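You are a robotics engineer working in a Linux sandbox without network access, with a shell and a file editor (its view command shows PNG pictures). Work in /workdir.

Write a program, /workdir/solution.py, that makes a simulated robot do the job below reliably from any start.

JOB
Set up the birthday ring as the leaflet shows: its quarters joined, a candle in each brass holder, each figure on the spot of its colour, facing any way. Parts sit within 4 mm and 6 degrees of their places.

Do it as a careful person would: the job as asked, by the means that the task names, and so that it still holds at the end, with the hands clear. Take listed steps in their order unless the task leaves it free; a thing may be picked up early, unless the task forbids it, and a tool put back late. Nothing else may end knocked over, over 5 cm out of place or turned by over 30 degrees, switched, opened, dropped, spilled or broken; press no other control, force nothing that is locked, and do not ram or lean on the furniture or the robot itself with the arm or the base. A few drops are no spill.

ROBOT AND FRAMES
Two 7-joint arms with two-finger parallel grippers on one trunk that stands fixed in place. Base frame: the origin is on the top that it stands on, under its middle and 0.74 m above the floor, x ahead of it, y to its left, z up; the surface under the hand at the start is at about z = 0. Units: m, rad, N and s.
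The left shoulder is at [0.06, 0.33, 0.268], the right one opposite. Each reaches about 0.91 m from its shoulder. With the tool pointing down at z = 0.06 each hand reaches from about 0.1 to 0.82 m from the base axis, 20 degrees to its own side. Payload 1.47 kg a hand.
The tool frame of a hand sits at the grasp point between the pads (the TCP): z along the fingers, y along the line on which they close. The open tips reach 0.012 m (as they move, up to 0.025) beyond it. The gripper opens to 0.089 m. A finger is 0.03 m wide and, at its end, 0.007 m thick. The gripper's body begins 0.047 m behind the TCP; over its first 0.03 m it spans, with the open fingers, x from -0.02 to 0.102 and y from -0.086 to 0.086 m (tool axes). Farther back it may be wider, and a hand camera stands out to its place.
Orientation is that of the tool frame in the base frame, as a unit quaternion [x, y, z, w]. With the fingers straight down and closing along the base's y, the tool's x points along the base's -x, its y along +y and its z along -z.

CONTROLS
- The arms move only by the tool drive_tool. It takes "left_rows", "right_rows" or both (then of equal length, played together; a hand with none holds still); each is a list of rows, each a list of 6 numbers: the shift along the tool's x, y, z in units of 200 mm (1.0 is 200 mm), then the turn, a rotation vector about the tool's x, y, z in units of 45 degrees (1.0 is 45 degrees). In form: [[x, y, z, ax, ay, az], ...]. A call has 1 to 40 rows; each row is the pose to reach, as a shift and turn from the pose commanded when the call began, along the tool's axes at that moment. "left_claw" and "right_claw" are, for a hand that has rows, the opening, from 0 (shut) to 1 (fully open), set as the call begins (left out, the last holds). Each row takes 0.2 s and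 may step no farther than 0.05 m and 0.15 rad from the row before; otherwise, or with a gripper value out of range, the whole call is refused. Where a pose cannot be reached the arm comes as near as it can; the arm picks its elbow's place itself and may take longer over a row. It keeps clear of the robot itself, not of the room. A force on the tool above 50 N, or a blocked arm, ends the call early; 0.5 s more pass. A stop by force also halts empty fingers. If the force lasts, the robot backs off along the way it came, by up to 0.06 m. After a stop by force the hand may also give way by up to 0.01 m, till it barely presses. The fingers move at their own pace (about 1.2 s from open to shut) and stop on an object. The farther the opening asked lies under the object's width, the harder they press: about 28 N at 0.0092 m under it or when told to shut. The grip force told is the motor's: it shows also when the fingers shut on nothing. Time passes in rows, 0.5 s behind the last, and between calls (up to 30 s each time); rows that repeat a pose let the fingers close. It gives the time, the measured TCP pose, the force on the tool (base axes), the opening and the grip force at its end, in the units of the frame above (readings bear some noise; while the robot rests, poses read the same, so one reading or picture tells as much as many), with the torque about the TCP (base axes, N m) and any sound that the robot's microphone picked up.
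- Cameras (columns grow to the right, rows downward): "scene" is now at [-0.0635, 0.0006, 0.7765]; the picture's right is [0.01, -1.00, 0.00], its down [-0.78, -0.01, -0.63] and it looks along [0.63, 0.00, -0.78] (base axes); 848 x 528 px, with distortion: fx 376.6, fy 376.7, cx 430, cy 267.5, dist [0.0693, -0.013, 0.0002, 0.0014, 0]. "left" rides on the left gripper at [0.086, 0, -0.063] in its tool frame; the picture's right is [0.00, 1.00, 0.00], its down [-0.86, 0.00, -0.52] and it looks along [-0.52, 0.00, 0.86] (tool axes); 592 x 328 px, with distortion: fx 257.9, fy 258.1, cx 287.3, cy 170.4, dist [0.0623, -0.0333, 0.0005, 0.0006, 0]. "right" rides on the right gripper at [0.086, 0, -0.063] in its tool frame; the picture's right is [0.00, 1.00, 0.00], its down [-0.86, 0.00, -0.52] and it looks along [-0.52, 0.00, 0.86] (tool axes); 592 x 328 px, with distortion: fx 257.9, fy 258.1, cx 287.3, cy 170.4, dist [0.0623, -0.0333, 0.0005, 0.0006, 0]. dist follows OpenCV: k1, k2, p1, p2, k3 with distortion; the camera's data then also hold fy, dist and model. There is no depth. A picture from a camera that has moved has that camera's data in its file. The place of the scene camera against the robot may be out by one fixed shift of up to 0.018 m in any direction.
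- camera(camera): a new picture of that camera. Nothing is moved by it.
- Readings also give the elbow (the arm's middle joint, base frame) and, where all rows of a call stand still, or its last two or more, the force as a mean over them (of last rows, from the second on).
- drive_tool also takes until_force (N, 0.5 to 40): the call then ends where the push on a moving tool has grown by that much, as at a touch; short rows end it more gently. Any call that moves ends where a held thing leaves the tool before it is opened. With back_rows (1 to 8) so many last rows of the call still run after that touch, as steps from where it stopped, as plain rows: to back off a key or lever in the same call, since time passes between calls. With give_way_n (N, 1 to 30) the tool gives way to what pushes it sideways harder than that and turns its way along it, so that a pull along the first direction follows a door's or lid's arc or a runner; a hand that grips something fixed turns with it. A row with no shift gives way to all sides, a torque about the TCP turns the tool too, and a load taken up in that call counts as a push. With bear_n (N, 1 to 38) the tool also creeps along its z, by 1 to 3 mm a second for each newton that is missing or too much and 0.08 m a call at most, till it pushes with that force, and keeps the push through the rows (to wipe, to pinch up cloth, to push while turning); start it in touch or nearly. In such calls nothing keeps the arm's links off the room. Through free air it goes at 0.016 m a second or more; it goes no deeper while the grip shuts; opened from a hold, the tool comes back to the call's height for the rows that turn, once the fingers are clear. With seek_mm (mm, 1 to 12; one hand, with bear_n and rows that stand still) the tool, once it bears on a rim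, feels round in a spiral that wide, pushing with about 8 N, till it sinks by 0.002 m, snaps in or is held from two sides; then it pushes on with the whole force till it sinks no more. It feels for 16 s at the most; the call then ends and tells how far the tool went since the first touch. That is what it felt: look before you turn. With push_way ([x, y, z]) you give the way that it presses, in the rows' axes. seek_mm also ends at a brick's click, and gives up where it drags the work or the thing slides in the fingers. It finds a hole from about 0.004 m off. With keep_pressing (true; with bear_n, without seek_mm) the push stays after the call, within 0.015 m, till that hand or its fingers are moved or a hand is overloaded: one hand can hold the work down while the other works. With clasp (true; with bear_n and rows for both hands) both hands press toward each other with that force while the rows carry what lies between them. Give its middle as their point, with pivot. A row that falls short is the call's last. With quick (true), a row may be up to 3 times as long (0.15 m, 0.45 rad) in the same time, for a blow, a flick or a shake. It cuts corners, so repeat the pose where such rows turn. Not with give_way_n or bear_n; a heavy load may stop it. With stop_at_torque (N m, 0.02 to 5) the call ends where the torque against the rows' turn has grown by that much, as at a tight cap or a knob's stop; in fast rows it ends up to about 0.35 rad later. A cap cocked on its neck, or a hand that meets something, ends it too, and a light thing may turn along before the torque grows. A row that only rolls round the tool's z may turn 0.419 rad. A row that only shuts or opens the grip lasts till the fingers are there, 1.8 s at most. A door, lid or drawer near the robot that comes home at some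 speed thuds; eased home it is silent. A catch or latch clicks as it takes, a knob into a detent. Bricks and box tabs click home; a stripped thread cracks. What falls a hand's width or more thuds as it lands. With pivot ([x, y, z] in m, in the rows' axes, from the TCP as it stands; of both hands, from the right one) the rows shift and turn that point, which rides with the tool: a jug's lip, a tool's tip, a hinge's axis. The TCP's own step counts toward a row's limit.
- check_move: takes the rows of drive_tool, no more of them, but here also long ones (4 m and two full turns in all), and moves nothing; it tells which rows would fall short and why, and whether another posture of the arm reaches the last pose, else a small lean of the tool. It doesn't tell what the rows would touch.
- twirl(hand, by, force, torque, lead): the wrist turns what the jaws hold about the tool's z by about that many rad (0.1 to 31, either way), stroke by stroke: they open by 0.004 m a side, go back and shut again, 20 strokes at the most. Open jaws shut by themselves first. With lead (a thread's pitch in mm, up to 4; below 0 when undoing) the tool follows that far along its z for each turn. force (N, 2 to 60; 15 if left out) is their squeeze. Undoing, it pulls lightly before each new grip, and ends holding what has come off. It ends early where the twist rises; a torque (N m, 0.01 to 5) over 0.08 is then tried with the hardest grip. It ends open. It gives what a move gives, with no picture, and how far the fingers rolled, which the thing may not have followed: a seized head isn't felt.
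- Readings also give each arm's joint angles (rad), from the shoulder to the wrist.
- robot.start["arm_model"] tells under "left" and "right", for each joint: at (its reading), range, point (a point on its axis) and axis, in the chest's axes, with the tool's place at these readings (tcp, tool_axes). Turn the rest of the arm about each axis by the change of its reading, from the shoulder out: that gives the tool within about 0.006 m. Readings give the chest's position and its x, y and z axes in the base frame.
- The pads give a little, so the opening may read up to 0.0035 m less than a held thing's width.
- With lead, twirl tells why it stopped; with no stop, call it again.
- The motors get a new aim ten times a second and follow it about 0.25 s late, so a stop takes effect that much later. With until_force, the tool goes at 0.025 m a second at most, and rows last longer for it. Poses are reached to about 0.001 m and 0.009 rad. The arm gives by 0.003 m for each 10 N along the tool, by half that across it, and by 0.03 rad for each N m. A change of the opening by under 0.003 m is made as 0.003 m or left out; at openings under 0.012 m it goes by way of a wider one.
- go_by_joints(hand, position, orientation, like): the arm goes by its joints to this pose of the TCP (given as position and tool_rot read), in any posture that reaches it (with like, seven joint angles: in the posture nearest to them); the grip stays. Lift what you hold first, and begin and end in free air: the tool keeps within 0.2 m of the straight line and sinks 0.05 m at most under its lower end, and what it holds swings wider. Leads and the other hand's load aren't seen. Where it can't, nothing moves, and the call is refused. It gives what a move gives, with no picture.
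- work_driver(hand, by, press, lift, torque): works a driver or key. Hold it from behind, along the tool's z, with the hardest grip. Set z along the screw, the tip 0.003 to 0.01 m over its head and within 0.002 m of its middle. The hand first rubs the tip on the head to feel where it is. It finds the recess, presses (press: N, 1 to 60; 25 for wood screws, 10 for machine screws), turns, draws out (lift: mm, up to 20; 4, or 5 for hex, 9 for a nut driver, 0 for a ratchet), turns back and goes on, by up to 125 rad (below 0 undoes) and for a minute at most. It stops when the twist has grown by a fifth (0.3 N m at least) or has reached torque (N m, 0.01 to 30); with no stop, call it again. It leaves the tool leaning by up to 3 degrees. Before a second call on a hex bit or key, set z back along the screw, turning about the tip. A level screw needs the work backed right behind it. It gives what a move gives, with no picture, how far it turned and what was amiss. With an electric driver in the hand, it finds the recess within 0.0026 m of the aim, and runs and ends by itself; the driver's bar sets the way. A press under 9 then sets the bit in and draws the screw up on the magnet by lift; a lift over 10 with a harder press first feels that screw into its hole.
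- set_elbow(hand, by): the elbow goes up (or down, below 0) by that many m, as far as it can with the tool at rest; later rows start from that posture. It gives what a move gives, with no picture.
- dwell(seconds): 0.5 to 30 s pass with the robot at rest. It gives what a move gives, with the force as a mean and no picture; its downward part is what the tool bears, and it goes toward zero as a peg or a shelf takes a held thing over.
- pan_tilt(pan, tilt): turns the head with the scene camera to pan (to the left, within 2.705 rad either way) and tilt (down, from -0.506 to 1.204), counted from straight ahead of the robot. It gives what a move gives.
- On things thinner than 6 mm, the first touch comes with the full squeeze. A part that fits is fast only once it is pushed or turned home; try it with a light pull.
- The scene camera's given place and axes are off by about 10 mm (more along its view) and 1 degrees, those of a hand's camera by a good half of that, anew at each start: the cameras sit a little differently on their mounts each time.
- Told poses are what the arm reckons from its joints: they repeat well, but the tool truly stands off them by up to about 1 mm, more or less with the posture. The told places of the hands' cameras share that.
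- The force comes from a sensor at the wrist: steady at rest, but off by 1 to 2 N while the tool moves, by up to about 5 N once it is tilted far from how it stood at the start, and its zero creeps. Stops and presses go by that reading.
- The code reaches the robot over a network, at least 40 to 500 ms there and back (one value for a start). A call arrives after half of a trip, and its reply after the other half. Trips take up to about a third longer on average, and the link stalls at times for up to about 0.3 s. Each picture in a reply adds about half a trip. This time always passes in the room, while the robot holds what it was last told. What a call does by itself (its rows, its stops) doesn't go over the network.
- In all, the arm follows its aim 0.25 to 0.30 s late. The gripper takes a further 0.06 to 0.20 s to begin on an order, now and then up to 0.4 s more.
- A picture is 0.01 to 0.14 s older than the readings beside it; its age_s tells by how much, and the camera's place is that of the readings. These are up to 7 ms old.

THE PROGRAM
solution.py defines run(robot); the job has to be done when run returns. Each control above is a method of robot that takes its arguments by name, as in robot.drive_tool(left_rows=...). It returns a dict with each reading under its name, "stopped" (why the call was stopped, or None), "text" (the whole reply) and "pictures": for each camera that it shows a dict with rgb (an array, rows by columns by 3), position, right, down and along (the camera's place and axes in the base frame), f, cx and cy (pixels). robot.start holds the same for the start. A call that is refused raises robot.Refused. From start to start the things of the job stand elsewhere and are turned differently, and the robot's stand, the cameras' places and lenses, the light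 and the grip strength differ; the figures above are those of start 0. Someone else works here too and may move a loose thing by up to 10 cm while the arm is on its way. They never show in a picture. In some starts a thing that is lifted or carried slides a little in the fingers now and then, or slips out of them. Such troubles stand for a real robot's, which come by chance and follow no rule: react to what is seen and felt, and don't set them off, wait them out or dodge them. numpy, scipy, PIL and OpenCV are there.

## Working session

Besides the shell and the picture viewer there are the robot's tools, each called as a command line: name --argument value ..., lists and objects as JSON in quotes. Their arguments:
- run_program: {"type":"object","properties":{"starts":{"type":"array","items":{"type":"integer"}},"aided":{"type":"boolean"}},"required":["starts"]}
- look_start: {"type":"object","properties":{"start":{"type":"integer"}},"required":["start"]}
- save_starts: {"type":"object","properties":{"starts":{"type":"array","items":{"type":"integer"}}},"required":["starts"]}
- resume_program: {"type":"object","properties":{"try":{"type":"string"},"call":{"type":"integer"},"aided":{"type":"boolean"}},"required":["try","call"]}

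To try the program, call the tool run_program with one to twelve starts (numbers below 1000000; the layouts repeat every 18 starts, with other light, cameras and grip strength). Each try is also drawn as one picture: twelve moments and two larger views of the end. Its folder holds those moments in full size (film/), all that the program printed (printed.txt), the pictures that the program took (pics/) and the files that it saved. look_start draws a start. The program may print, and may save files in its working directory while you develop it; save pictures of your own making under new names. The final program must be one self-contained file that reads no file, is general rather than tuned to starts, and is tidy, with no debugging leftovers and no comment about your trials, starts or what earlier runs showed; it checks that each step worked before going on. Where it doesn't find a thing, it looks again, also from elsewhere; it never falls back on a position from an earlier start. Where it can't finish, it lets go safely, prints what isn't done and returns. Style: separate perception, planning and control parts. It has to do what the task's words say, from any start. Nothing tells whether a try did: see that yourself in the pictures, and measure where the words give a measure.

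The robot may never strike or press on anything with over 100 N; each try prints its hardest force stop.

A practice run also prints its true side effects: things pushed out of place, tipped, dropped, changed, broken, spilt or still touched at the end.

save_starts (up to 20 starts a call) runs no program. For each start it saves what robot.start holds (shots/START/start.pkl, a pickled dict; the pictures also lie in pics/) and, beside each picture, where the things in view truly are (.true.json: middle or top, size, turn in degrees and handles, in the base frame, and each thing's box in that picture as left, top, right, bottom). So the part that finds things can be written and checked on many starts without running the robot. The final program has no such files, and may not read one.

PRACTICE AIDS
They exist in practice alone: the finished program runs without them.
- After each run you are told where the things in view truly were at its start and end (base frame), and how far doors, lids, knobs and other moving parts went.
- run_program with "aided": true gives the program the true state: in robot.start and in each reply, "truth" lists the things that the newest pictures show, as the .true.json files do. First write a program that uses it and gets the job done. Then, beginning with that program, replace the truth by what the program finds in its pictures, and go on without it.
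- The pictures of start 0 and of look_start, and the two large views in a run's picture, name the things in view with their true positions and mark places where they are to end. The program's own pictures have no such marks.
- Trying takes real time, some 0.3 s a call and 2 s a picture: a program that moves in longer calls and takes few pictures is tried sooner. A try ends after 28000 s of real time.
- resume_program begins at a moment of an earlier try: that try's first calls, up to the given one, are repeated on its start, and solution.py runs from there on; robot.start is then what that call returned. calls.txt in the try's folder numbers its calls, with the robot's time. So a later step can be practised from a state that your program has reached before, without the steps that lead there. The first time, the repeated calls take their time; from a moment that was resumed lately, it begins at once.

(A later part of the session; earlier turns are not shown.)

```bash
cd /workdir && cat src/i_plan.py src/k_arm.py
```

```text
# =============================================================================
# Planning: where the parts go and how they get there
# =============================================================================

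REGRASP_COST, FAILURE_COST = 1.5, 1.5


@dataclass(eq=False)
class Seat:
    """A place for a part: its pose, in its hosts' frames if it has any, and how deep it sinks in."""
    fits: list
    depth: float = 0
    final: bool = False
    cost: float = 0

    @property
    def hosts(self):
        return [host for host, _ in self.fits if host]

    @property
    def T(self):
        poses = [host.T @ local if host else local for host, local in self.fits]
        if len(poses) == 1:
            return pose(poses[0][:3, 3], rot_z(yaw_of(poses[0]))) if self.final else poses[0]
        own, wanted = self._joints(poses)
        axes = rot_z(np.arctan2(*np.subtract(*wanted)[1::-1]) - np.arctan2(*np.subtract(*own)[1::-1]))
        return pose(wanted.mean(0) - axes @ own.mean(0), axes)

    def _joints(self, poses):
        """A quarter's joints with its hosts: in its own frame, and where the hosts want them."""
        own = np.array([polar(RING_MIDDLE, -yaw_of(local) / 2) for _, local in self.fits])
        return own, np.array([apply(T, joint) for T, joint in zip(poses, own)])

    def misfit(self, part):
        """How far a part is off this seat: sideways, upwards and by its turn."""
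        own, wanted = np.zeros((1, 3)), self.T[None, :3, 3]
        height, turn = part.T[2, 3] - self.T[2, 3], tilt_of(part.T)
        if part.kind in QUARTERS:
            if self.hosts:
                own, wanted = self._joints([host.T @ local for host, local in self.fits])
            height = apply(part.T, [polar(RING_MIDDLE, end * DEG) for end in (-45, 45)])[:, 2].max()
            turn = max(turn, abs(wrap(yaw_of(part.T) - yaw_of(self.T))))
        return np.linalg.norm((apply(part.T, own) - wanted)[:, :2], axis=1).max(), height, turn


def seats_for(scene, part, site):
    """The places in the ring that are ready to take a part."""
    placed = [other for other in scene.parts if other.placed and other is not part]
    if part.kind in QUARTERS:
        turns = [(host, wrap(QUARTERS[part.kind][0] - QUARTERS[host.kind][0]))
                 for host in placed if host.kind in QUARTERS]
        fits = [(host, pose(axes=rot_z(turn))) for host, turn in turns if abs(turn) < 2]
        if fits:
            return [Seat(fits, RING_HEIGHT, True)]
        return [Seat([(None, site)], 0, True)] if part.kind == "blue" else []
    if part.kind == "candle":
        seats = [Seat([(host, pose(HOLES["holder"][0]))], HOLDER_HEIGHT - CANDLE_SEAT, True)
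                 for host in placed if host.kind == "holder"]
    else:
        seats = [Seat([(host, pose(hole))], PEG_LENGTH, True) for host in placed if host.kind in QUARTERS
                 for hole, spot in zip(HOLES[host.kind], (*QUARTERS[host.kind][1:], None))
                 if spot == FIGURES.get(part.kind)]
    return [seat for seat in seats if not any(
        other.kind == part.kind and np.linalg.norm(other.T[:3, 3] - seat.T[:3, 3]) < 0.02 for other in placed)]


@dataclass
class Move:
    """A planned pick and place."""
    part: Part
    arm: "Arm"
    grasp: Grasp
    pick: Access
    seat: Seat
    release: Access
    cost: float

    @property
    def blockers(self):
        return self.pick.blockers + self.release.blockers

    @property
    def low_points(self):
        """Points of the part and of the hand where they pass so low that other parts could be in the way."""
        probes = np.concatenate([self.grasp.hand.probes, apply(inverse(self.grasp.T), self.part.shape.probes)])
        points = np.concatenate([apply(T, probes) for T in self.pick.way + self.release.way])
        return points[points[:, 2] < 0.115]


class Planner:
    """Chooses the ring's site and, for each part, the arm, the grasp and the next place."""

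    def __init__(self, scene, arms):
        self.scene, self.arms, self.site = scene, arms, None
        self.failed_picks = []

    def choose_site(self):
        """Sets the ring's pose: clear of the furniture, in reach of both arms, with little to move."""
        scene = self.scene
        floor = Floor(scene, scene.parts)
        cells = np.argwhere(np.kron((floor.room > RING_OUTER - 0.02) & (floor.level == 0), np.ones((8, 8))))
        places = np.c_[(cells + 0.5) * floor.CELL / 8 + floor.corner, np.zeros(len(cells))]
        costs = np.zeros(len(places))
        for name, wish in (("peg board", 0.02), ("quarter board", 0.015), ("leaflet", 0.05)):
            if scene.furniture[name].T is not None:
                gaps = np.linalg.norm(scene.furniture[name].offsets(places), axis=1) - RING_OUTER
                costs += 3 * np.maximum(1 - gaps / wish, 0) ** 2 + 10 * np.maximum(1 - gaps / (6 * MM), 0) ** 2
        for arm in self.arms:
            reach = np.linalg.norm((places - arm.kinematics.shoulder)[:, :2], axis=1) + RING_MIDDLE
            costs += (np.maximum(reach - 0.64, 0) / 0.04) ** 2
        sites, left = [], np.argsort(costs)
        while len(left) and len(sites) < 10 * len(SPINS):
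            place = places[left[0]]
            sites += [(costs[left[0]] + self._site_cost(shifted(spin, place)), shifted(spin, place)) for spin in SPINS]
            left = left[np.linalg.norm(places[left] - place, axis=1) > 0.011]
        self.site = min(sites, key=lambda pair: pair[0])[1] if sites else None

    def adopt_site(self, blue):
        """Takes the blue quarter's pose as the site if it lies there or is joined; returns whether it did."""
        own = pose(blue.T[:3, 3] * (1, 1, 0), rot_z(yaw_of(blue.T)))
        shift, turn = difference(self.site, blue.T, blue.middle)
        joined = any(part.T is not None and difference(own @ pose(axes=rot_z(QUARTERS[part.kind][0])),
                                                       part.T, part.middle)[0] < 8 * MM
                     for part in self.scene.parts if part.kind in ("red", "green"))
        if joined or (shift < 6 * MM and turn < 3 * DEG):
            self.site = own
        return self.site is own

    def _site_cost(self, site):
        """What hinders the quarters at a site; only the first of them can be set close to the tall peg board."""
        cost, gone, in_way, board = 0, [], set(), self.scene.furniture["peg board"]
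        for kind, (turn, *_) in QUARTERS.items():
            gone += self.scene.of_kind(kind)
            around, T = Surroundings(self.scene, gone), site @ pose(axes=rot_z(turn))
            grasp = min(grasps_of(kind)[0], key=lambda grasp: grasp.cost + grasp.T[2, 2])
            gaps = around.measure(shape_of(kind), T, {}, only_loose=True)
            around.measure(hand_shape(round(grasp.opening / MM), True), T @ grasp.T, gaps)
            in_way |= {thing for thing, gap in gaps.items() if gap < 3 * MM and thing.kind not in FURNITURE}
            cost += min(3, crowding({thing: gap for thing, gap in gaps.items() if thing not in in_way}, 8 * MM)[0])
            if kind != "blue" and board.T is not None:
                gap = np.linalg.norm(board.offsets(apply(T, shape_of(kind).corners)), axis=1).min()
                cost += (4 if kind == "yellow" else 2) * max(0, 1 - gap / 0.01)
        return cost + sum(3 if thing.kind in QUARTERS else 1.5 * thing.upright for thing in in_way)

    def best_move(self, part, seats, budget=np.inf):
        """The cheapest way to take a part to one of the seats in one grasp; None if there is none."""
        around, (grasps, local) = Surroundings(self.scene, [part]), grasps_of(part.kind)
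        tools, best = levelled(part) @ local, None
        if not seats:
            return None
        at_end = lean_costs(seats[0].T @ local)
        base = np.array([grasp.cost for grasp in grasps]) + lean_costs(tools)
        base[tools[:, 2, 3] + 0.023 * tools[:, 2, 2] - 0.0135 * np.abs(tools[:, 2, 0]) < 1 * MM] = np.inf
        base += FAILURE_COST * sum(np.abs((tools - failed) * (1, 1, 1, 20)).max((1, 2)) < 0.4
                                   for failed in self.failed_picks) ** 2
        costs = np.array([base + arm_costs(arm, tools) for arm in self.arms])
        floor, crowded = min(seat.cost for seat in seats), {}
        for flat in np.argsort(costs + at_end, axis=None):
            which, index = np.unravel_index(flat, costs.shape)
            arm, grasp, spent = self.arms[which], grasps[index], costs[which, index]
            limit = best.cost - 0.6 if best else budget
            if not spent + at_end[index] + floor < limit:
                break
            left = limit - spent
            pick = find_access(around, arm.kinematics, tools[index], grasp, part.shape, left - at_end[index] - floor)
            if not pick:
                continue
            pick.cost += hiding_cost(around, tools[index], part.middle)
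            found = self.best_release(around, arm, part, grasp, seats, left - pick.cost, crowded)
            if found:
                seat, release, cost = found
                best = Move(part, arm, grasp, pick, seat, release, spent + pick.cost + cost)
        return best

    def best_release(self, around, arm, part, grasp, seats, budget=np.inf, crowded=None):
        """The cheapest seat for a held part: the seat, the way to it and their cost; or None."""
        crowded = {} if crowded is None else crowded
        spins = SPINS if part.kind not in QUARTERS and tilt_of(seats[0].T) < 0.1 else SPINS[:1]
        tools = np.concatenate([seat.T @ spins @ grasp.T for seat in seats])
        costs = np.repeat([seat.cost for seat in seats], len(spins)) + lean_costs(tools) + arm_costs(arm, tools)
        best = None
        for index in np.argsort(costs)[:400]:
            seat = seats[index // len(spins)]
            limit = best[2] - 0.3 if best else budget
            if costs[index] >= limit:
                break
            left = limit - costs[index]
            if seat not in crowded:
                crowded[seat] = crowding(around.measure(part.shape, seat.T, {}, only_loose=True), 4 * MM)
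            extra, blockers = crowded[seat]
            release = find_access(around, arm.kinematics, tools[index], grasp, part.shape, left - extra)
            if release:
                release.blockers += blockers
                extra += hiding_cost(around, tools[index], seat.T[:3, 3] + seat.depth * UP, seat.hosts)
                if release.cost + extra < left:
                    best = seat, release, costs[index] + release.cost + extra
        return best

    def resting_seats(self, part, attitude, yaws, keep_off=NOWHERE, count=16):
        """Roomy level spots for a part in an attitude, clear of the given points and of the ring's site."""
        poses, room = Floor(self.scene, [part], keep_off).spots(part.shape, attitude, yaws)
        middles = poses[:, :3, :3] @ part.shape.middle + poses[:, :3, 3]
        standing = tilt_of(pose(axes=attitude)) < 0.1
        wish = 0.025 if part.kind in QUARTERS else 0.05 if standing else 0.07
        costs = 2 * np.maximum(0, 1 - room / wish) ** 2 + np.where(room < 8 * MM, np.inf, 0)
        costs += np.linalg.norm(middles - part.middle, axis=1) + np.maximum(0.38 - middles[:, 0], 0) * 25
        left_reach, right_reach = (np.linalg.norm((middles - arm.kinematics.shoulder)[:, :2], axis=1)
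                                   for arm in self.arms)
        costs += (np.maximum(np.minimum(left_reach, right_reach) - 0.62, 0) / 0.06) ** 2
        if standing:
            outline = part.shape.probes[::1 + len(part.shape.probes) // 60]
            points = outline @ poses[:, :3, :3].transpose(0, 2, 1) + poses[:, None, :3, 3] - self.site[:3, 3]
            costs += 4 * (np.linalg.norm(points[..., :2], axis=2).min(1) < RING_OUTER + 0.02)
            costs += 3 * (part.kind == "candle")
        chosen = []
        for index in np.argsort(costs)[:3000]:
            apart = np.linalg.norm(middles[chosen] - middles[index], axis=1) > 0.05
            if np.isfinite(costs[index]) and len(chosen) < count and (
                    apart | (np.abs(poses[chosen, :3, :3] - poses[index, :3, :3]).max((1, 2)) > 0.3)).all():
                chosen.append(index)
        return [Seat([(None, poses[index])], cost=costs[index]) for index in chosen]

    def standing_seats(self, part, keep_off=NOWHERE, count=16):
        """Free places where a part can stand; a candle is safest in a hole of the peg board."""
        if part.kind in QUARTERS:
            yaws = yaw_of(part.T) + np.arange(12) * 30 * DEG
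            return self.resting_seats(part, np.eye(3), yaws, keep_off, 2 * count)
        seats, board = self.resting_seats(part, np.eye(3), [0], keep_off, count), self.scene.furniture["peg board"]
        if part.kind == "candle" and board.T is not None:
            taken = np.concatenate([keep_off, *(apply(other.T, other.shape.probes) for other in self.scene.parts
                                                if other.T is not None and other is not part)])
            for hole in HOLES["peg board"]:
                room = np.linalg.norm((taken - apply(board.T, hole))[:, :2], axis=1).min(initial=1)
                if room > 0.025:
                    seats.append(Seat([(board, pose(hole))], PEG_LENGTH, cost=0.05 / room))
        return sorted(seats, key=lambda seat: seat.cost)

    def set_aside(self, part, keep_off=NOWHERE):
        """The next move on a part's way to stand upright at a free place, or None."""
        best = self.best_move(part, self.standing_seats(part, keep_off), np.inf if part.upright else 12)
        if part.upright or part.kind in QUARTERS or (best and best.cost < 8):
            return best
        attitude = lying_attitude(part.kind, levelled(part))
        stops = [seat for yaw in np.arange(8) * 45 * DEG for seat in self.resting_seats(part, attitude, [yaw], count=4)]
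        return self.by_way_of(part, stops, lambda: self.standing_seats(part, keep_off), best) or best

    def by_way_of(self, part, stops, goals, rival):
        """A move to that stop from which a part gets to its goals best; None if the rival move is better."""
        origin, scored = part.T, []
        for stop in stops:
            part.T = stop.T
            after = self.best_move(part, goals(), min([14] + [other.cost + 0.5 for other in scored]))
            part.T = origin
            if after:
                scored.append(Seat(stop.fits, stop.depth, cost=after.cost + stop.cost / 3))
        return self.best_move(part, scored, rival.cost - REGRASP_COST if rival else np.inf)

    def way_into(self, arm, tool):
        """A free way for an arm and its load into a tool pose, or None."""
        access = find_access(Surroundings(self.scene, [arm.load]), arm.kinematics, tool, arm.grasp, arm.load.shape)
        return access.way if access and not access.blockers else None

    def plan_rest(self, arm):
        """A free spot for what an arm holds, standing or else lying, and the way to it; or None."""
        part = arm.load
        part.T = arm.aim @ inverse(arm.grasp.T)
        around, choices = Surroundings(self.scene, [part]), [self.standing_seats(part, count=30)]
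        if part.kind not in QUARTERS:
            yaws = np.arange(8) * 45 * DEG
            choices.append(self.resting_seats(part, lying_attitude(part.kind, part.T), yaws, count=30))
        for seats in filter(None, choices):
            found = self.best_release(around, arm, part, arm.grasp, seats, BLOCKER_COST + 2)
            if found and not found[1].blockers:
                return found[:2]
        return None

    def next_move(self, part):
        """The next move on a part's way into the ring: there at once, or first upright or to a better place."""
        seats = seats_for(self.scene, part, self.site)
        if not seats:
            return None
        if not part.upright:
            return self.set_aside(part) or self.best_move(part, seats)
        direct = self.best_move(part, seats)
        if direct and (part.kind not in QUARTERS or direct.cost < 5):
            return direct
        stops = self.standing_seats(part, apply(part.T, part.shape.probes), 6)
        return self.by_way_of(part, stops, lambda: seats, direct) or direct


def lying_attitude(kind, T):
    """How a part lies on a level place, with that side up which is the upper one in a pose."""
    if kind in FIGURES:
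        return rot_x(np.copysign(95 * DEG, T[2, 1]))
    return rot_y(-(77 if kind == "holder" else 90) * DEG) @ rot_z(-np.arctan2(T[2, 1], T[2, 0]))


def arm_costs(arm, tools):
    """Small costs for rolling the wrist far and for changing arms; infinite where it can't reach."""
    away = tools[:, :3, 3] - arm.kinematics.shoulder
    wrist = np.linalg.norm(away - 0.25 * tools[:, :3, 2], axis=1)
    azimuth = np.arctan2(tools[:, 0, 1], -tools[:, 1, 1])
    roll = np.abs(wrap(azimuth - np.arctan2(away[:, 1], away[:, 0])))
    return np.where(wrist < 0.73, 0.12 * roll + 0.4 * arm.parked + np.maximum(wrist - 0.66, 0) * 15, np.inf)


def hiding_cost(around, tool, point, hosts=()):
    """A cost if a part other than the hosts would stand between a point and the camera of a hand above a pose."""
    sight = np.linspace(point, apply(shifted(tool, 0.03 * UP), CAMERA_PLACE), 30)[3:]
    return 0.7 * any(part.kind not in QUARTERS and part not in hosts
                     and part.shape.distance(apply(inverse(part.T), sight)) < 4 * MM for part in around.parts)


# =============================================================================
# Control: the arms
# =============================================================================

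PARKING = {"left": pose((0.44, 0.40, 0.32), tool_axes(0)), "right": pose((0.50, -0.42, 0.30), tool_axes(0))}
# The force that counts as a touch, that with which pegs are pressed, and how far the arm sags by each newton.
TOUCH, PRESS, SAG = 4.0, 5.0, 0.5 * MM


class Mishap(Exception):
    """Something is not as it was expected, so the scene has to be looked at and planned anew."""


class Arm:
    """Moves one hand to poses in the base frame and takes its pictures."""

    def __init__(self, robot, side):
        self.robot, self.side, self.reading = robot, side, robot.start
        self.kinematics = Kinematics(robot.start["arm_model"][side], robot.start["chest position"])
        self.camera = Camera()
        self.told_aim = self.told
        self.parked = False
        self.view = None
        self.load = self.grasp = None

    def read(self, name):
        return np.array(self.reading[f"{self.side}_{name}"])

    @property
    def told(self):
        return pose(self.read("position"), Rotation.from_quat(self.read("tool_rot")).as_matrix())

    @property
    def T(self):
        return shifted(self.told, self.camera.offset)

    @property
    def aim(self):
        return shifted(self.told_aim, self.camera.offset)

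    @property
    def joints(self):
        return self.read("joint angles")

    @property
    def gap(self):
        return float(self.read("finger_gap"))

    def drive(self, poses, gap=None, **options):
        """Plays poses as rows of one call; returns whether the hand got to the last."""
        steps = [inverse(self.aim) @ T for T in poses]
        options[f"{self.side}_rows"] = [
            [*(step[:3, 3] / 0.2).tolist(), *(rotation_vector(step[:3, :3]) / (45 * DEG)).tolist()]
            for step in steps]
        if gap is not None:
            options[f"{self.side}_claw"] = float(np.clip(gap / MAX_GAP, 0, 1))
        return self._note(self.robot.drive_tool(**options), poses[-1])

    def _note(self, reading, goal):
        """Takes in the reply to a move; returns whether the hand got to the goal."""
        self.reading, self.parked = reading, False
        text = self.reading["text"]
        arrived = not (self.reading["stopped"] or "out of reach" in text or "leant on" in text)
        self.kinematics.margin += 1 * MM * ("upper arm leant on" in text)
        self.told_aim = shifted(goal, -self.camera.offset)
        if not arrived or np.linalg.norm((self.told_aim - self.told)[:3, 3]) > 2.5 * MM:
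            self.told_aim = self.told
        if self.load and self.gap < self.grasp.width - 6 * MM:
            load, self.load = self.load, None
            load.T = self.T @ inverse(self.grasp.T)
            load.forget()
            raise Mishap(f"the {load.kind} slipped out of the fingers")
        return arrived

    def go(self, corners, step=0.04, **options):
        """Goes through poses on straight lines; returns whether the hand got to the last."""
        poses = [T for start, end in zip([self.aim, *corners], corners) for T in line(start, end, step)]
        return all(self.drive(poses[start:start + 20], **options) for start in range(0, len(poses), 20))

    def sweep(self, postures, end):
        """Goes by the joints through postures, the last of which is that of a pose; returns whether it got there."""
        steps = [joints for start, corner in zip([self.joints, *postures], postures)
                 if corner is postures[-1] or np.abs(corner - start).max() > 0.01
                 for joints in self.kinematics.between(start, corner, 0.5)]
        goals = [self.kinematics.forward(joints)[0] for joints in steps[:-1]] + [end]
        return all(self._step(joints, goal) for joints, goal in zip(steps, goals))

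    def _step(self, joints, goal):
        try:
            reading = self.robot.go_by_joints(
                hand=self.side, position=(goal[:3, 3] - self.camera.offset).tolist(), like=joints.tolist(),
                orientation=Rotation.from_matrix(goal[:3, :3]).as_quat().tolist())
        except self.robot.Refused:
            return self.go([goal], 0.08, until_force=10)
        return self._note(reading, goal)

    def feel(self, corners, step=0.04, force=TOUCH):
        """Goes slowly through poses and stops at a touch; returns whether there was none."""
        return self.go(corners, step=step, until_force=force)

    def press(self, rows, **options):
        """Lets the hand sink till it bears on something, and eases off there."""
        down = -UP @ self.aim[:3, :3]
        self.drive([self.aim] * rows, bear_n=PRESS, push_way=down.tolist(), **options)
        self.told_aim = self.told
        if not self.reading["stopped"]:
            self.told_aim = shifted(self.told, -PRESS * SAG * UP)

    def set_gap(self, gap):
        self.drive([self.aim], gap)

    def look(self):
        picture = self.robot.camera(camera=self.side)["pictures"][self.side]
        self.view = View(picture, self.camera, self.told, self.gap)
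        if self.load:
            self.load.T = self.view.tool @ inverse(self.grasp.T)
        return self.view


class Pilot:
    """Takes the hands through the free space of the scene, one at a time."""

    def __init__(self, robot, scene):
        self.scene = scene
        self.arms = self.left, self.right = Arm(robot, "left"), Arm(robot, "right")

    def travel(self, arm, end, gap=None, posture=None):
        """Parks the other hand and brings this one to a pose and an opening."""
        for other in self.arms:
            if other is not arm:
                self.park(other)
        self._travel(arm, end, gap, posture)

    def park(self, arm):
        if not arm.parked:
            self._travel(arm, PARKING[arm.side])
            arm.parked = True

    def _travel(self, arm, end, gap=None, posture=None):
        around = Surroundings(self.scene, [arm.load])
        posture = around.posture(arm.kinematics, end) if posture is None else posture
        for attempt in range(0 if posture is None else 4):
            if attempt:
                self._draw_back(arm, gap)
            carried = [(hand_shape(round(arm.gap / MM)), np.eye(4))]
            if arm.load:
                carried.append((arm.load.shape, inverse(arm.grasp.T)))
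            route = find_route(around, arm.kinematics, arm.joints, posture, carried)
            if route:
                if not arm.sweep(route, end):
                    raise Mishap(f"the {arm.side} hand was stopped on its way")
                if gap and abs(gap - arm.gap) > 2 * MM:
                    arm.set_gap(gap)
                return
        raise Mishap(f"there is no free way for the {arm.side} hand")

    @staticmethod
    def _draw_back(arm, gap):
        """Frees a hand that is hemmed in: up a little, towards the shoulder, and with the fingers nearer."""
        if arm.aim[2, 3] < 0.25:
            arm.feel([shifted(arm.aim, polar(-0.015, arm.kinematics.heading(arm.aim[:3, 3])) + 0.03 * UP)])
        if gap and gap < arm.gap:
            arm.set_gap(gap)
```

```bash
cd /workdir && cat src/l_look.py src/m_handle.py
```

```text
# =============================================================================
# Control: looking
# =============================================================================

# Poses that scan the work area, as x, y, z and the camera's azimuth in degrees.
SCAN = {"right": ((0.58, -0.10, 0.19, 90), (0.66, -0.05, 0.19, 0), (0.68, -0.27, 0.19, 0),
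                  (0.56, -0.33, 0.19, -90), (0.50, -0.42, 0.30, 0)),
        "left": ((0.48, 0.17, 0.19, -90), (0.64, 0.17, 0.19, -90), (0.68, 0.10, 0.19, 0), (0.68, 0.30, 0.19, 0),
                 (0.66, 0.35, 0.20, 90), (0.50, 0.35, 0.20, 90), (0.50, 0.28, 0.19, 150))}
# Poses round the blue quarter that calibrate the right camera, as azimuth, pitch and
# roll in degrees and distance; the left hand mirrors them.
ORBIT = ((0, 0, 0, 0.11), (-60, 20, 0, 0.14), (-100, 0, 0, 0.12),
         (20, 0, 22, 0.15), (80, -15, 0, 0.15), (125, 0, 0, 0.14))
# Beyond this y the left hand is among the things on the counter. The lanes, as x and z,
# lead out between the coffee mill and the nutcracker.
TABLE_SIDE, LANES = 0.44, ((0.335, 0.43), (0.37, 0.46), (0.30, 0.49), (0.335, 0.52))
# Where the left hand rolls out of its first posture, well away from the counter.
UNWOUND = pose((0.42, 0.26, 0.32), tool_axes(0))
OVERVIEW = {"right": pose((0.56, -0.05, 0.28), tool_axes(0)), "left": pose((0.56, 0.08, 0.26), tool_axes(0))}


class Lookout:
    """Moves the hands' cameras about in order to find the things and to measure them."""

    def __init__(self, pilot, scene):
        self.pilot, self.scene = pilot, scene

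    def first_survey(self):
        """Calibrates both cameras on the blue quarter and finds everything, from high above."""
        left, right = self.pilot.arms
        self._leave_counter(left)
        views = self._views_from(left, [UNWOUND, PARKING["left"]])[1:]
        blues = []
        for arm in (right, left):
            orbit, blue = self._calibrate(arm)
            views += orbit[:2] + self._views_from(arm, self._scan(arm))
            matching = [view for view in orbit + views
                        if view.camera is arm.camera and agreement([view], shape_of("blue"), blue) > 0.3]
            blues.append(apply(calibrate(matching, shape_of("blue"), blue), shape_of("blue").middle))
        right.parked = True
        if np.linalg.norm(blues[0] - blues[1]) < 4 * MM:
            left.camera.offset = left.camera.offset + blues[0] - blues[1]
        self.scene.find_table(views)
        self.scene.find(views)

    @staticmethod
    def _leave_counter(arm):
        """Feels a hand that starts out to the left into a free lane, up it and across to the table."""
        if arm.aim[1, 3] < TABLE_SIDE:
            return
        for x, height in LANES:
            (own_x, y, z), axes = arm.aim[:3, 3], arm.aim[:3, :3]
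            if not arm.feel([pose((x, y, min(z + abs(x - own_x), height)), axes)], 0.02):
                continue
            arm.feel([pose((x, y, height), axes)])
            turn = rot_z(-arm.kinematics.heading(arm.aim[:3, 3]))
            if arm.aim[2, 3] > height - 0.08 and arm.feel([pose((x, 0.32, height), turn @ axes)]):
                return
        raise Mishap("the left hand finds no way from the counter to the table")

    def _calibrate(self, arm):
        """Returns an overview, views all round the blue quarter, and its pose."""
        shape, mirror = shape_of("blue"), 1 if arm.side == "right" else -1
        for attempt in range(4):
            views = self._views_from(arm, [shifted(OVERVIEW[arm.side], (0, 0.04 * mirror * attempt, 0))])
            search = Search(views, (0.33, -0.25, 0.02), (0.75, 0.25, 0.02))
            guesses = search.candidates(shape, "blue", [np.eye(3)], [0], (1, 1, 0, 0, 0, 1), 1 + attempt)
            if not guesses:
                continue
            point = np.clip(apply(guesses[0], shape.middle), (0.45, -0.14, 0), (0.6, 0.14, 1))
            poses = []
            for azimuth, pitch, roll, distance in ORBIT:
                axes = tool_axes(mirror * azimuth * DEG) @ rot_y(pitch * DEG) @ rot_x(mirror * roll * DEG)
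                poses.append(pose(point + 5 * MM * UP - distance * axes[:, 2], axes))
            orbit = self._views_from(arm, poses)
            blue = calibrate(orbit, shape, guesses[0])
            if sum(agreement([view], shape, blue) > 0.75 for view in orbit) >= max(4, len(orbit) - 1):
                return views + orbit, blue
            arm.camera.correction, arm.camera.offset = np.eye(4), np.zeros(3)
        raise Mishap(f"the {arm.side} camera could not be calibrated on the blue quarter")

    @staticmethod
    def _scan(arm):
        return [pose(row[:3], tool_axes(row[3] * DEG)) for row in SCAN[arm.side]]

    @staticmethod
    def _views_from(arm, poses):
        """Views from those of the poses that are in reach; they lie so high that the ways between them are free."""
        views = []
        for T in poses:
            posture = arm.kinematics.posture(T)
            if posture is not None:
                arm.sweep([posture], T)
                views.append(arm.look())
        return views

    def _visit(self, arm, poses):
        """Views from those of the poses to which there is a free way."""
        views = []
        for T in poses:
            try:
                self.pilot.travel(arm, T, MAX_GAP)
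            except Mishap:
                continue
            views.append(arm.look())
        return views

    def views_of(self, point, count):
        """Views of a point from several sides, by the arm at work if it can take them."""
        around = Surroundings(self.scene)
        options = [(arm, find_viewpoints(around, arm.kinematics, arm.view, point, count)) for arm in self.pilot.arms]
        arm, poses = min(options, key=lambda option: (
            np.linalg.norm(point - option[0].kinematics.shoulder) + 0.15 * option[0].parked - len(option[1])))
        if poses and np.linalg.norm(poses[0] - arm.aim) > np.linalg.norm(poses[-1] - arm.aim):
            poses.reverse()
        return self._visit(arm, poses)

    def search_near(self, point):
        """Looks again at all that lies round a point, and searches there for what is lost."""
        views = self.views_of(point, 4)
        self.scene.update(views, [part for part in self.scene.parts
                                  if part.T is not None and np.linalg.norm(part.middle - point) < 0.12])
        reach = np.array([0.2, 0.2, 1])
        area = np.clip([point - reach, point + reach], *WORK_AREA)
        if views and self.scene.lost():
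            self.scene.find(views, area)

    def search_everywhere(self):
        """Scans the whole work area again."""
        views = []
        for arm in sorted(self.pilot.arms, key=lambda arm: arm.parked):
            views += self._visit(arm, [OVERVIEW[arm.side], *self._scan(arm)])
        self.scene.update(views)
        self.scene.find(views)

    def inspect(self, site):
        """Measures all parts of the ring anew, each from several sides."""
        arm, views = self.pilot.right, []
        for turn in np.arange(-120, 121, 60) * DEG:
            azimuth = arm.kinematics.heading(site[:3, 3]) + turn
            views += self._visit(arm, [pose(site[:3, 3] + polar(0.03, azimuth) + 0.19 * UP, tool_axes(azimuth))])
        self.scene.update(views, [part for part in self.scene.parts
                                  if part.T is not None and np.linalg.norm(part.middle - site[:3, 3]) < 0.16])
        if views and self.scene.lost():
            self.scene.find(views)


# =============================================================================
# Control: taking and putting
# =============================================================================

HOVER = 6 * MM
SUNK = 4 * MM
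MOST_SLIDE = 12 * MM


class Handler:
    """Carries out planned moves by sight and by touch."""

    def __init__(self, pilot, planner, scene):
        self.pilot, self.planner, self.scene = pilot, planner, scene

    def take(self, move):
        """Grips a part and lifts it; returns False if a look shows that the plan doesn't fit it."""
        arm, part, grasp, way = move.arm, move.part, move.grasp, move.pick.way
        self.pilot.travel(arm, way[-1], grasp.opening, move.pick.posture)
        try:
            way = self._approach(arm, part, way)
            if way:
                self._grip(arm, part, grasp, way[0])
        finally:
            if not arm.load:
                self._retreat(arm, way or move.pick.way)
        if way and not arm.feel([way[2], way[-1]], force=15):
            raise Mishap(f"the {part.kind} is caught")
        return bool(way)

    def _approach(self, arm, part, way):
        """Goes down to a part with a look from afar and one from near; returns the way, or None if it is off."""
        for level in (self._outlook(arm, way, part.middle), 2):
            if level < len(way) - 1 and not arm.feel([way[level]]):
                raise Mishap(f"something is in the way above the {part.kind}")
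            planned, middle = part.T, part.middle
            self._watch(arm, [part])
            shift, turn = difference(planned, part.T, middle)
            if shift > 3 * MM or turn > 8 * DEG:
                return None
            way = [part.T @ inverse(planned) @ T for T in way]
        return [arm.aim @ inverse(arm.view.tool) @ T for T in way]

    def _grip(self, arm, part, grasp, tool):
        """Feels the fingers down beside a part and closes them on it."""
        if not (arm.feel([shifted(tool, 4 * MM * UP)]) and arm.feel([tool], 2 * MM)):
            if arm.T[2, 3] - tool[2, 3] > 3 * MM:
                raise Mishap(f"the fingers met something beside the {part.kind}")
            arm.go([shifted(arm.aim, 1 * MM * UP)])
        arm.set_gap(0)
        arm.load, arm.grasp, part.placed = part, grasp, False
        if not (-4.5 * MM < arm.gap - grasp.width < 2.5 * MM
                and (self._measure_load(arm, 0) or self.scene.hides(part, arm.view))):
            arm.load = None
            arm.set_gap(grasp.opening)
            raise Mishap(f"the fingers did not close on the {part.kind} as they should")

    def put(self, arm, seat, release):
        """Brings the held part into its seat, lets go and looks at the result."""
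        part, way, slack = arm.load, release.way, MOST_SLIDE
        self.pilot.travel(arm, way[-1], posture=release.posture)
        if part.kind in QUARTERS and seat.hosts:
            self._watch(arm, seat.hosts)
        if not arm.feel([shifted(way[0], max(seat.depth + HOVER, 0.015) * UP)]):
            arm.feel([shifted(arm.aim, HOVER * UP)])
        for attempt in range(6):
            tool, way = self._hover(arm, seat, way, slack)
            height = self._lower(arm, seat, tool, attempt)
            if height < SUNK or not seat.depth:
                break
            excess = height - seat.depth
            if 1.8 * MM < abs(excess) < MOST_SLIDE and (attempt == 0 or excess > 0) and part.kind not in QUARTERS:
                arm.grasp = Grasp(inverse(shifted(arm.T @ inverse(arm.grasp.T), -excess * UP)) @ arm.T, arm.grasp.width)
                height, slack = height - excess, 0
            arm.feel([shifted(arm.T, (max(seat.depth - height, 0) + HOVER / 2) * UP)], 5 * MM, 10)
        else:
            raise Mishap(f"the {part.kind} does not go in")
        sunk = arm.T @ inverse(arm.grasp.T)
        part.T, arm.load = shifted(sunk, -height * UP), None
        arm.drive([arm.T], arm.grasp.opening)
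        way = [shifted(T, arm.aim[:3, 3] - way[0][:3, 3]) for T in way]
        self._retreat(arm, way[:self._outlook(arm, way, part.middle) + 1])
        self._watch(arm, [*seat.hosts, part])

    def _hover(self, arm, seat, way, slack):
        """Brings the held part right over its seat; returns the tool's pose in the seat and the way there."""
        part = arm.load
        for _ in range(4):
            if not self._measure_load(arm, slack) and seat.final:
                raise Mishap(f"the {part.kind} does not sit in the fingers as it should")
            self._compare(arm, seat.hosts)
            tool = (seat.T if part.kind in QUARTERS else aligned(part.T, seat.T)) @ arm.grasp.T
            shift, turn = difference(way[0], tool, way[0][:3, 3])
            if shift > 5 * MM or turn > 5 * DEG:
                way = self.planner.way_into(arm, tool)
                if not way:
                    raise Mishap(f"the {part.kind} has shifted too far in the fingers")
            above = shifted(arm.aim @ inverse(arm.view.tool) @ tool, (seat.depth + HOVER / 2) * UP)
            near = np.linalg.norm((above - arm.aim)[:2, 3]) < 4 * MM and difference(above, arm.aim, UP)[1] < 4 * DEG
            if not arm.feel([shifted(above, (0 if near else HOVER / 2) * UP)], 5 * MM):
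                arm.feel([shifted(arm.aim, HOVER / 2 * UP)])
            if near:
                return tool, way
        raise Mishap(f"the {part.kind} could not be brought over its place")

    def _lower(self, arm, seat, tool, attempt):
        """Lowers the held part as far as it goes; returns how far above its seat it then is."""
        def height():
            return arm.T[2, 3] - tool[2, 3]

        def sink():
            arm.feel([shifted(arm.aim, -(height() + 8 * MM) * UP)], 2.5 * MM)

        quarter = arm.load.kind in QUARTERS
        if seat.depth and not quarter:
            arm.press(20, give_way_n=1)
        else:
            sink()
        if seat.depth and height() > seat.depth - 4 * MM and attempt % 2:
            arm.press(2, seek_mm=4)
        if SUNK < height() < seat.depth - 4 * MM:
            arm.press(15, give_way_n=1)
        for _ in range(4 if quarter and seat.final else 0):
            if height() < 2.5 * MM or not self._draw_off_board(arm, seat, height()):
                break
            sink()
        return height()

    def _draw_off_board(self, arm, seat, height):
        """Draws a quarter aside, with those that it has joined, if it may lie on a board's edge; returns if so."""
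        low = height < BOARD_HEIGHT + 1.5 * MM
        board = self.scene.furniture["quarter board" if low else "peg board"]
        if (board.T is None or (seat.hosts and not low)
                or np.linalg.norm(board.offsets(apply(seat.T, arm.load.shape.corners)), axis=1).min() > 8 * MM):
            return False
        arm.feel([shifted(arm.T, (max(board.shape.corners[:, 2].max() - height, 0) + 1.5 * MM) * UP)], force=10)
        arm.feel([shifted(arm.aim, 2 * MM * unit(board.offsets(seat.T[:3, 3])))], force=6)
        return True

    def set_down(self, arm):
        """Frees the hand of its load: at a free spot if it can, otherwise where it is."""
        arm.feel([shifted(arm.aim, 0.03 * UP)], force=10)
        plan = self.planner.plan_rest(arm)
        if plan:
            try:
                self.put(arm, *plan)
            except Mishap:
                pass
        if arm.load:
            part = arm.load
            arm.feel([pose(np.r_[arm.aim[:2, 3], 0.025], arm.aim[:3, :3])], 5 * MM)
            part.T, arm.load = arm.T @ inverse(arm.grasp.T), None
            part.forget()
            arm.set_gap(arm.grasp.opening)
            arm.feel([shifted(arm.aim, 0.08 * UP)])

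    @staticmethod
    def _outlook(arm, way, point):
        """The last pose of a way from which the camera has a point well in its picture."""
        return max([index for index in range(3, len(way)) if arm.view.would_frame(way[index], point)]
                   or [len(way) - 1])

    @staticmethod
    def _retreat(arm, way):
        arm.feel([T for T in (way[2], way[-1]) if T[2, 3] > arm.aim[2, 3]] or [way[-1]], force=10)

    def _measure_load(self, arm, slack):
        """Looks at how the held part sits in the fingers; returns whether that could be made out."""
        part, view = arm.load, arm.look()
        held = fit_held(view, part.shape, inverse(arm.grasp.T), slack, self.scene.known([part]))
        if held is not None:
            arm.grasp, part.T = Grasp(inverse(held), arm.grasp.width), view.tool @ held
        return held is not None

    def _watch(self, arm, parts):
        arm.look()
        self._compare(arm, parts)

    def _compare(self, arm, parts):
        """Measures these parts in the hand's last picture, and checks that the others are still there."""
        for part in self.scene.update([arm.view], parts, arm.load):
            if part in parts or not arm.load:
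                raise Mishap(f"the {part.kind} is not where it was")
```

```bash
cd /workdir && cat src/n_job.py rec.py
```

```text
# =============================================================================
# The job
# =============================================================================

STEPS = (("blue",), ("red", "green"), ("yellow",), ("holder",), ("star", "boat", "tree", "lighthouse"),
         ("house", "four", "heart", "fish"), ("candle",))
# How far a part may be off its seat, sideways, upwards and by its turn: to count as
# sitting in it at all, and to be left as it is.
SEATED = (6 * MM, 5 * MM, 12 * DEG)
NEAT = {"quarter": (2 * MM, 3.5 * MM, 1.2 * DEG), "peg": (4 * MM, 3.5 * MM, 6 * DEG)}
MOST_TRIES, MOST_INSPECTIONS = 12, 12


class Job:
    """Works through the leaflet's steps, always from what the cameras last showed."""

    def __init__(self, robot):
        self.scene = Scene()
        self.pilot = Pilot(robot, self.scene)
        self.lookout = Lookout(self.pilot, self.scene)
        self.planner = Planner(self.scene, self.pilot.arms)
        self.handler = Handler(self.pilot, self.planner, self.scene)
        self.tries = dict.fromkeys(self.scene.parts, 0)
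        self.redone = dict.fromkeys(self.scene.parts, 0)
        self.missing, self.inspections = set(), 0

    def build(self):
        self.lookout.first_survey()
        self.take_stock()
        while self.inspections < MOST_INSPECTIONS:
            move = self.choose_move()
            if not move:
                self.inspect()
                move = self.choose_move()
                if not move:
                    break
            settled = [part for part in self.scene.parts if part.placed and part is not move.part]
            self.attempt(move)
            self.take_stock([move.part] if move.part.kind in QUARTERS else [])
            if not all(part.placed for part in settled):
                self.inspect()

    def inspect(self):
        """Looks at the whole ring and takes stock of it afresh."""
        self.inspections, self.missing = self.inspections + 1, set()
        self.lookout.inspect(self.planner.site)
        self.take_stock(self.scene.parts)

    def attempt(self, move):
        """Carries out a move and clears up after a mishap."""
        self.tries[move.part] += 1
        try:
            if self.handler.take(move):
                self.handler.put(move.arm, move.seat, move.release)
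        except Mishap as mishap:
            print(f"Trouble: {mishap}.")
            self.planner.failed_picks.append(move.pick.way[0])
            point = move.arm.aim[:3, 3] * (1, 1, 0)
            self.free_hand(move.arm)
            if not set(self.scene.lost()) - self.missing:
                self.lookout.search_near(point)

    def free_hand(self, arm):
        try:
            if arm.load:
                self.handler.set_down(arm)
        except Mishap as mishap:
            print(f"Trouble: {mishap}.")

    def find_lost(self):
        """Searches for lost things: where they were last seen, then everywhere."""
        for wide in (False, True, False, True):
            lost = [thing for thing in self.scene.lost() if thing not in self.missing]
            if lost and wide:
                self.lookout.search_everywhere()
            for thing in [] if wide else lost:
                if thing.T is None and thing.last_seen is not None:
                    self.lookout.search_near(thing.last_seen * (1, 1, 0))
        self.missing = set(self.scene.lost())

    def take_stock(self, doubted=()):
        """Works out which parts are in their places; the doubted ones have to sit neatly."""
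        self.find_lost()
        scene, planner = self.scene, self.planner
        for part in scene.parts:
            part.placed = False
        blue = scene.of_kind("blue")[0]
        if planner.site is None or (blue.T is not None and not planner.adopt_site(blue)):
            planner.choose_site()
        for part in (part for step in STEPS for part in scene.parts if part.kind in step and part.T is not None):
            seats = seats_for(scene, part, planner.site)
            misfits = [np.abs(seat.misfit(part)) for seat in seats]
            part.placed = any((misfit < SEATED).all() for misfit in misfits)
            if part.placed and part in doubted and self.redone[part] < 2 and not scene.riders(part):
                neat = NEAT["quarter" if part.kind in QUARTERS else "peg"]
                part.placed = part is blue or any((misfit < neat).all() for misfit in misfits)
                self.redone[part] += not part.placed
            if not part.placed:
                scene.settle(part)
            elif part.kind == "holder":
                # Brass is hard to tell from wax and yellow wood, so the hole tells a holder's pose best.
                part.T = seats[np.argmin([misfit[0] for misfit in misfits])].T

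    def choose_move(self):
        """The next move: lying parts are stood up while there is room, then come the leaflet's steps."""
        open_parts = [part for part in self.scene.parts
                      if part.T is not None and not part.placed and self.tries[part] < MOST_TRIES]
        if not any(part.placed for part in self.scene.parts):
            lying = [part for part in open_parts if not part.upright]
            move = self.cheapest(lying, self.planner.set_aside)
            if move:
                return move
        for step in STEPS:
            move = self.cheapest([part for part in open_parts if part.kind in step], self.planner.next_move)
            if move:
                return move
        return None

    def cheapest(self, parts, plan):
        """The cheapest of the parts' moves or, if something is in its way, the move that clears that."""
        moves = []
        for move in filter(None, map(plan, parts)):
            moves.append(move)
            if move.cost < 3:
                break
        for move in sorted(moves, key=lambda move: move.cost):
            keep_off = []
            while move and move.blockers and len(keep_off) < 4:
                blocker = move.blockers[0]
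                keep_off.append(move.low_points)
                move = self.tries[blocker] < MOST_TRIES and self.planner.set_aside(blocker, np.concatenate(keep_off))
            if move and not move.blockers:
                return move
        return None

    def finish(self):
        """Frees the hands, takes them clear and tells what isn't done."""
        for arm in self.pilot.arms if self.scene.things() else ():
            self.free_hand(arm)
            try:
                self.pilot.park(arm)
            except Mishap as mishap:
                print(f"Trouble: {mishap}.")
        undone = [part.kind + (" quarter" if part.kind in QUARTERS else "")
                  for part in self.scene.parts if not part.placed]
        print("Not in place: " + ", ".join(undone) + "." if undone else "The birthday ring is set up.")


def run(robot):
    job = Job(robot)
    try:
        job.build()
    except (Mishap, robot.Refused) as reason:
        print(f"Cannot go on: {reason}.")
    job.finish()


# ---- development instrumentation ----
import time as _time, pickle as _pickle, traceback as _tb
np.set_printoptions(precision=4, suppress=True, linewidth=200)
_STATE = None
def _strip(r): return dict(r, pictures={c: {k: v for k, v in p.items() if k != 'rgb'} for c, p in r.get('pictures', {}).items()})
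def _snap(job):
    sc = job.scene
    return dict(call=len(_R.log) - 1, start=_strip(_R.start), site=job.planner.site, things=[(t.T, t.placed) for t in (*sc.furniture.values(), *sc.parts)],
                arms=[(a.parked, a.told_aim, a.camera.correction, a.camera.offset, a.camera.gain, a.camera.mount) for a in job.pilot.arms])
def _restore(job):
    sc = job.scene; job.planner.site = _STATE['site']
    for t, row in zip((*sc.furniture.values(), *sc.parts), _STATE['things']): t.T, t.placed = row
    for a, row in zip(job.pilot.arms, _STATE['arms']):
        a.parked, a.told_aim, a.camera.correction, a.camera.offset, a.camera.gain, m = row; a.camera.mounts = [m] * 30; a.look()
class Recorder:
    def __init__(s, robot):
        s.robot, s.start, s.Refused, s.snaps, s.first = robot, robot.start, robot.Refused, [], 0
        if _STATE:
            s.start = dict(_STATE['start'], **robot.dwell(seconds=0.5)); s.first = _STATE['call'] + 1
        s.log = [None] * s.first + [('start', {}, _strip(s.start))]
    def __getattr__(s, name):
        def call(**kw):
            try:
                r = getattr(s.robot, name)(**kw)
            except s.Refused as e:
                s.log.append((name, kw, str(e))); _p('    !! refused', name, str(e)[:300]); raise
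            s.log.append((name, kw, _strip(r)))
            t = r.get('text', '')
            if name != 'camera':
                odd = [l for l in t.split('\n') if not l.startswith(('time', 'left', 'right', 'chest', 'head')) and 'as much as was asked' not in l and 'since the first touch' not in l]
                if odd: _p('    !!', ' | '.join(odd)[:400])
            return r
        return call
    def save(s):
        _pickle.dump(s.log, open('rec.pkl', 'wb')); _pickle.dump(s.snaps, open('snaps.pkl', 'wb'))
_R = None
_LOG = open('log.txt', 'w')
import builtins as _b
def print(*a): _b.print(*a); _b.print(*a, file=_LOG, flush=True)
def _p(*a): _b.print(f'[{len(_R.log) - 1}]', *a, file=_LOG, flush=True)
def _d(T):
    az, le = azimuth_and_lean(T); return f'{T[:3,3].round(3)} az{az/DEG:.0f} lean{np.linalg.norm(le)/DEG:.0f}'
def _m(v): return '(' + ' '.join(f'{x:.1f}' for x in v) + ')'
def _delta(A, B, p):
    D = B @ inverse(A); return _m((apply(D, p) - p) * 1000) + _m(rotation_vector(D[:3, :3]) / DEG)
def _wrap(owner, name):
    def deco(f):
        old = owner[name] if isinstance(owner, dict) else getattr(owner, name)
        static = not isinstance(owner, dict) and isinstance(owner.__dict__[name], staticmethod)
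        new = lambda *a, **k: f(old, *a, **k)
        if isinstance(owner, dict): owner[name] = new
        else: setattr(owner, name, staticmethod(new) if static else new)
    return deco
@_wrap(Job, 'build')
def _(old, job):
    if _STATE: job.lookout.first_survey = lambda: _restore(job)
    old(job)
@_wrap(Job, 'attempt')
def _(old, job, m):
    _R.snaps.append(_snap(job))
    a = m.arm; e = a.read('elbow') - a.kinematics.shoulder; h = a.kinematics.heading(a.T[:3, 3])
    _p(f'MOVE {m.part.kind} {a.side[0]} c{m.cost:.1f} (g{m.grasp.cost:.1f} p{m.pick.cost:.1f} r{m.release.cost:.1f}) w{m.grasp.width*1000:.0f} {_d(m.pick.way[0])} -> {_d(m.release.way[0])}', 'FINAL' if m.seat.final else f'tilt{tilt_of(m.seat.T)/DEG:.0f}', f't={max(x.reading["time_s"] for x in job.pilot.arms):.0f}')
    old(job, m)
    if m.seat.final and m.part.T is not None and all(h.T is not None for h in m.seat.hosts): _p('    misfit', _m(np.array(m.seat.misfit(m.part)) * (1000, 1000, 1 / DEG)))
@_wrap(Scene, 'refit')
def _(old, sc, part, views, wanted):
    T, mid = part.T, part.middle; old(sc, part, views, wanted)
    if part.T is None: _p('    refit', part.kind, 'LOST')
    elif part.T is T: wanted and _p('    refit', part.kind, 'unseen')
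    elif wanted or difference(T, part.T, mid)[0] > 0.002: _p('    refit', part.kind, _delta(T, part.T, mid), f'{agreement(views, part.shape, part.T, sc.known([part])):.2f}')
@_wrap(Scene, 'update')
def _(old, sc, *a):
    g = old(sc, *a)
    if g: _p('    gone', [(p.kind, p.last_seen.round(3)) for p in g])
    return g
@_wrap(Arm, 'sweep')
def _(old, a, postures, end):
    n, t = len(_R.log), a.reading['time_s']; r = old(a, postures, end); e = np.abs(a.joints - postures[-1]).max()
    _p(f'    sweep {a.side[0]} {len(postures)}/{len(_R.log) - n} {a.reading["time_s"] - t:.1f}s', a.joints.round(2), _delta(end, a.T, end[:3, 3]), f'!! joints off {e:.2f}' * int(e > 0.15))
    return r
@_wrap(Pilot, '_draw_back')
def _(old, a, gap):
    _p('    !! draw back', a.side, _d(a.T)); old(a, gap)
@_wrap(Arm, 'press')
def _(old, a, rows, **k):
    T = a.T; old(a, rows, **k); _p('    press', *k, _m((a.T - T)[:3, 3] @ np.c_[T[:3, 0], T[:3, 1], UP] * 1000), f'{difference(T, a.T, UP)[1]/DEG:.1f}deg F{_m(a.read("ft_force"))}')
@_wrap(Job, 'inspect')
def _(old, job):
    _p('INSPECT'); old(job); sc = job.scene
    _p('    ring', ' '.join(p.kind[:4] + _m(min((np.array(s.misfit(p)) * (1000, 1000, 1 / DEG) for s in seats_for(sc, p, job.planner.site)), key=lambda m: m[0], default=())) for p in sc.parts if p.T is not None and p.placed))
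Part.score = 1
@_wrap(Scene, '_best_candidate')
def _(old, sc, search, thing, effort):
    r = old(sc, search, thing, effort); thing.score = r[0]; return r
@_wrap(Scene, 'find')
def _(old, sc, views, *a):
    things = sc.lost(); t = _time.time(); old(sc, views, *a)
    _p(f'FIND {len(views)} views {_time.time()-t:.0f}s', ' '.join(f'{p.kind}:{p.score:.2f}' + (f'@{p.middle.round(3)}/{tilt_of(p.T)/DEG:.0f}' if p.T is not None and len(things) < 8 else '') for p in things if p.score < 0.72 or len(things) < 8))
@_wrap(globals(), 'fit_held')
def _(old, view, shape, held, trust, occ):
    r = old(view, shape, held, trust, occ)
    _p('    held', None if r is None else _delta(held, r, np.array([0, 0, .018])) + f' {agreement([view], shape, view.tool @ r, occ):.2f}')
    return r
@_wrap(Handler, '_lower')
def _(old, self, arm, seat, tool, attempt):
    h = old(self, arm, seat, tool, attempt)
    _p(f'    lower {h*1000:.1f} of {seat.depth*1000:.0f} gap {arm.gap} off', _m((arm.T - tool)[:3, 3] @ tool[:3, :2] * 1000))
    return h
@_wrap(Handler, '_draw_off_board')
def _(old, self, arm, seat, height):
    T = arm.T; r = old(self, arm, seat, height)
    _p(f'    !! draw off at {height*1000:.1f}', r, _m((arm.T - T)[:3, 3] * 1000), _m(arm.read("ft_force")))
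    return r
@_wrap(Arm, 'look')
def _(old, arm):
    v = old(arm); v.index = len(_R.log) - 1; v.aim = arm.aim; _VIEWS.append(v.index); return v
_VIEWS = []
_run = run
def run(robot):
    global _R
    _R = Recorder(robot); t = _time.time()
    try: _run(_R)
    except Exception: print(_tb.format_exc())
    finally:
        print(f'{len(_R.log)} calls, {len(_VIEWS)} pictures, {_time.time()-t:.0f}s real, cpu {_time.process_time():.0f}s')
        if not getattr(type(robot), 'replay', False): _R.save()
```

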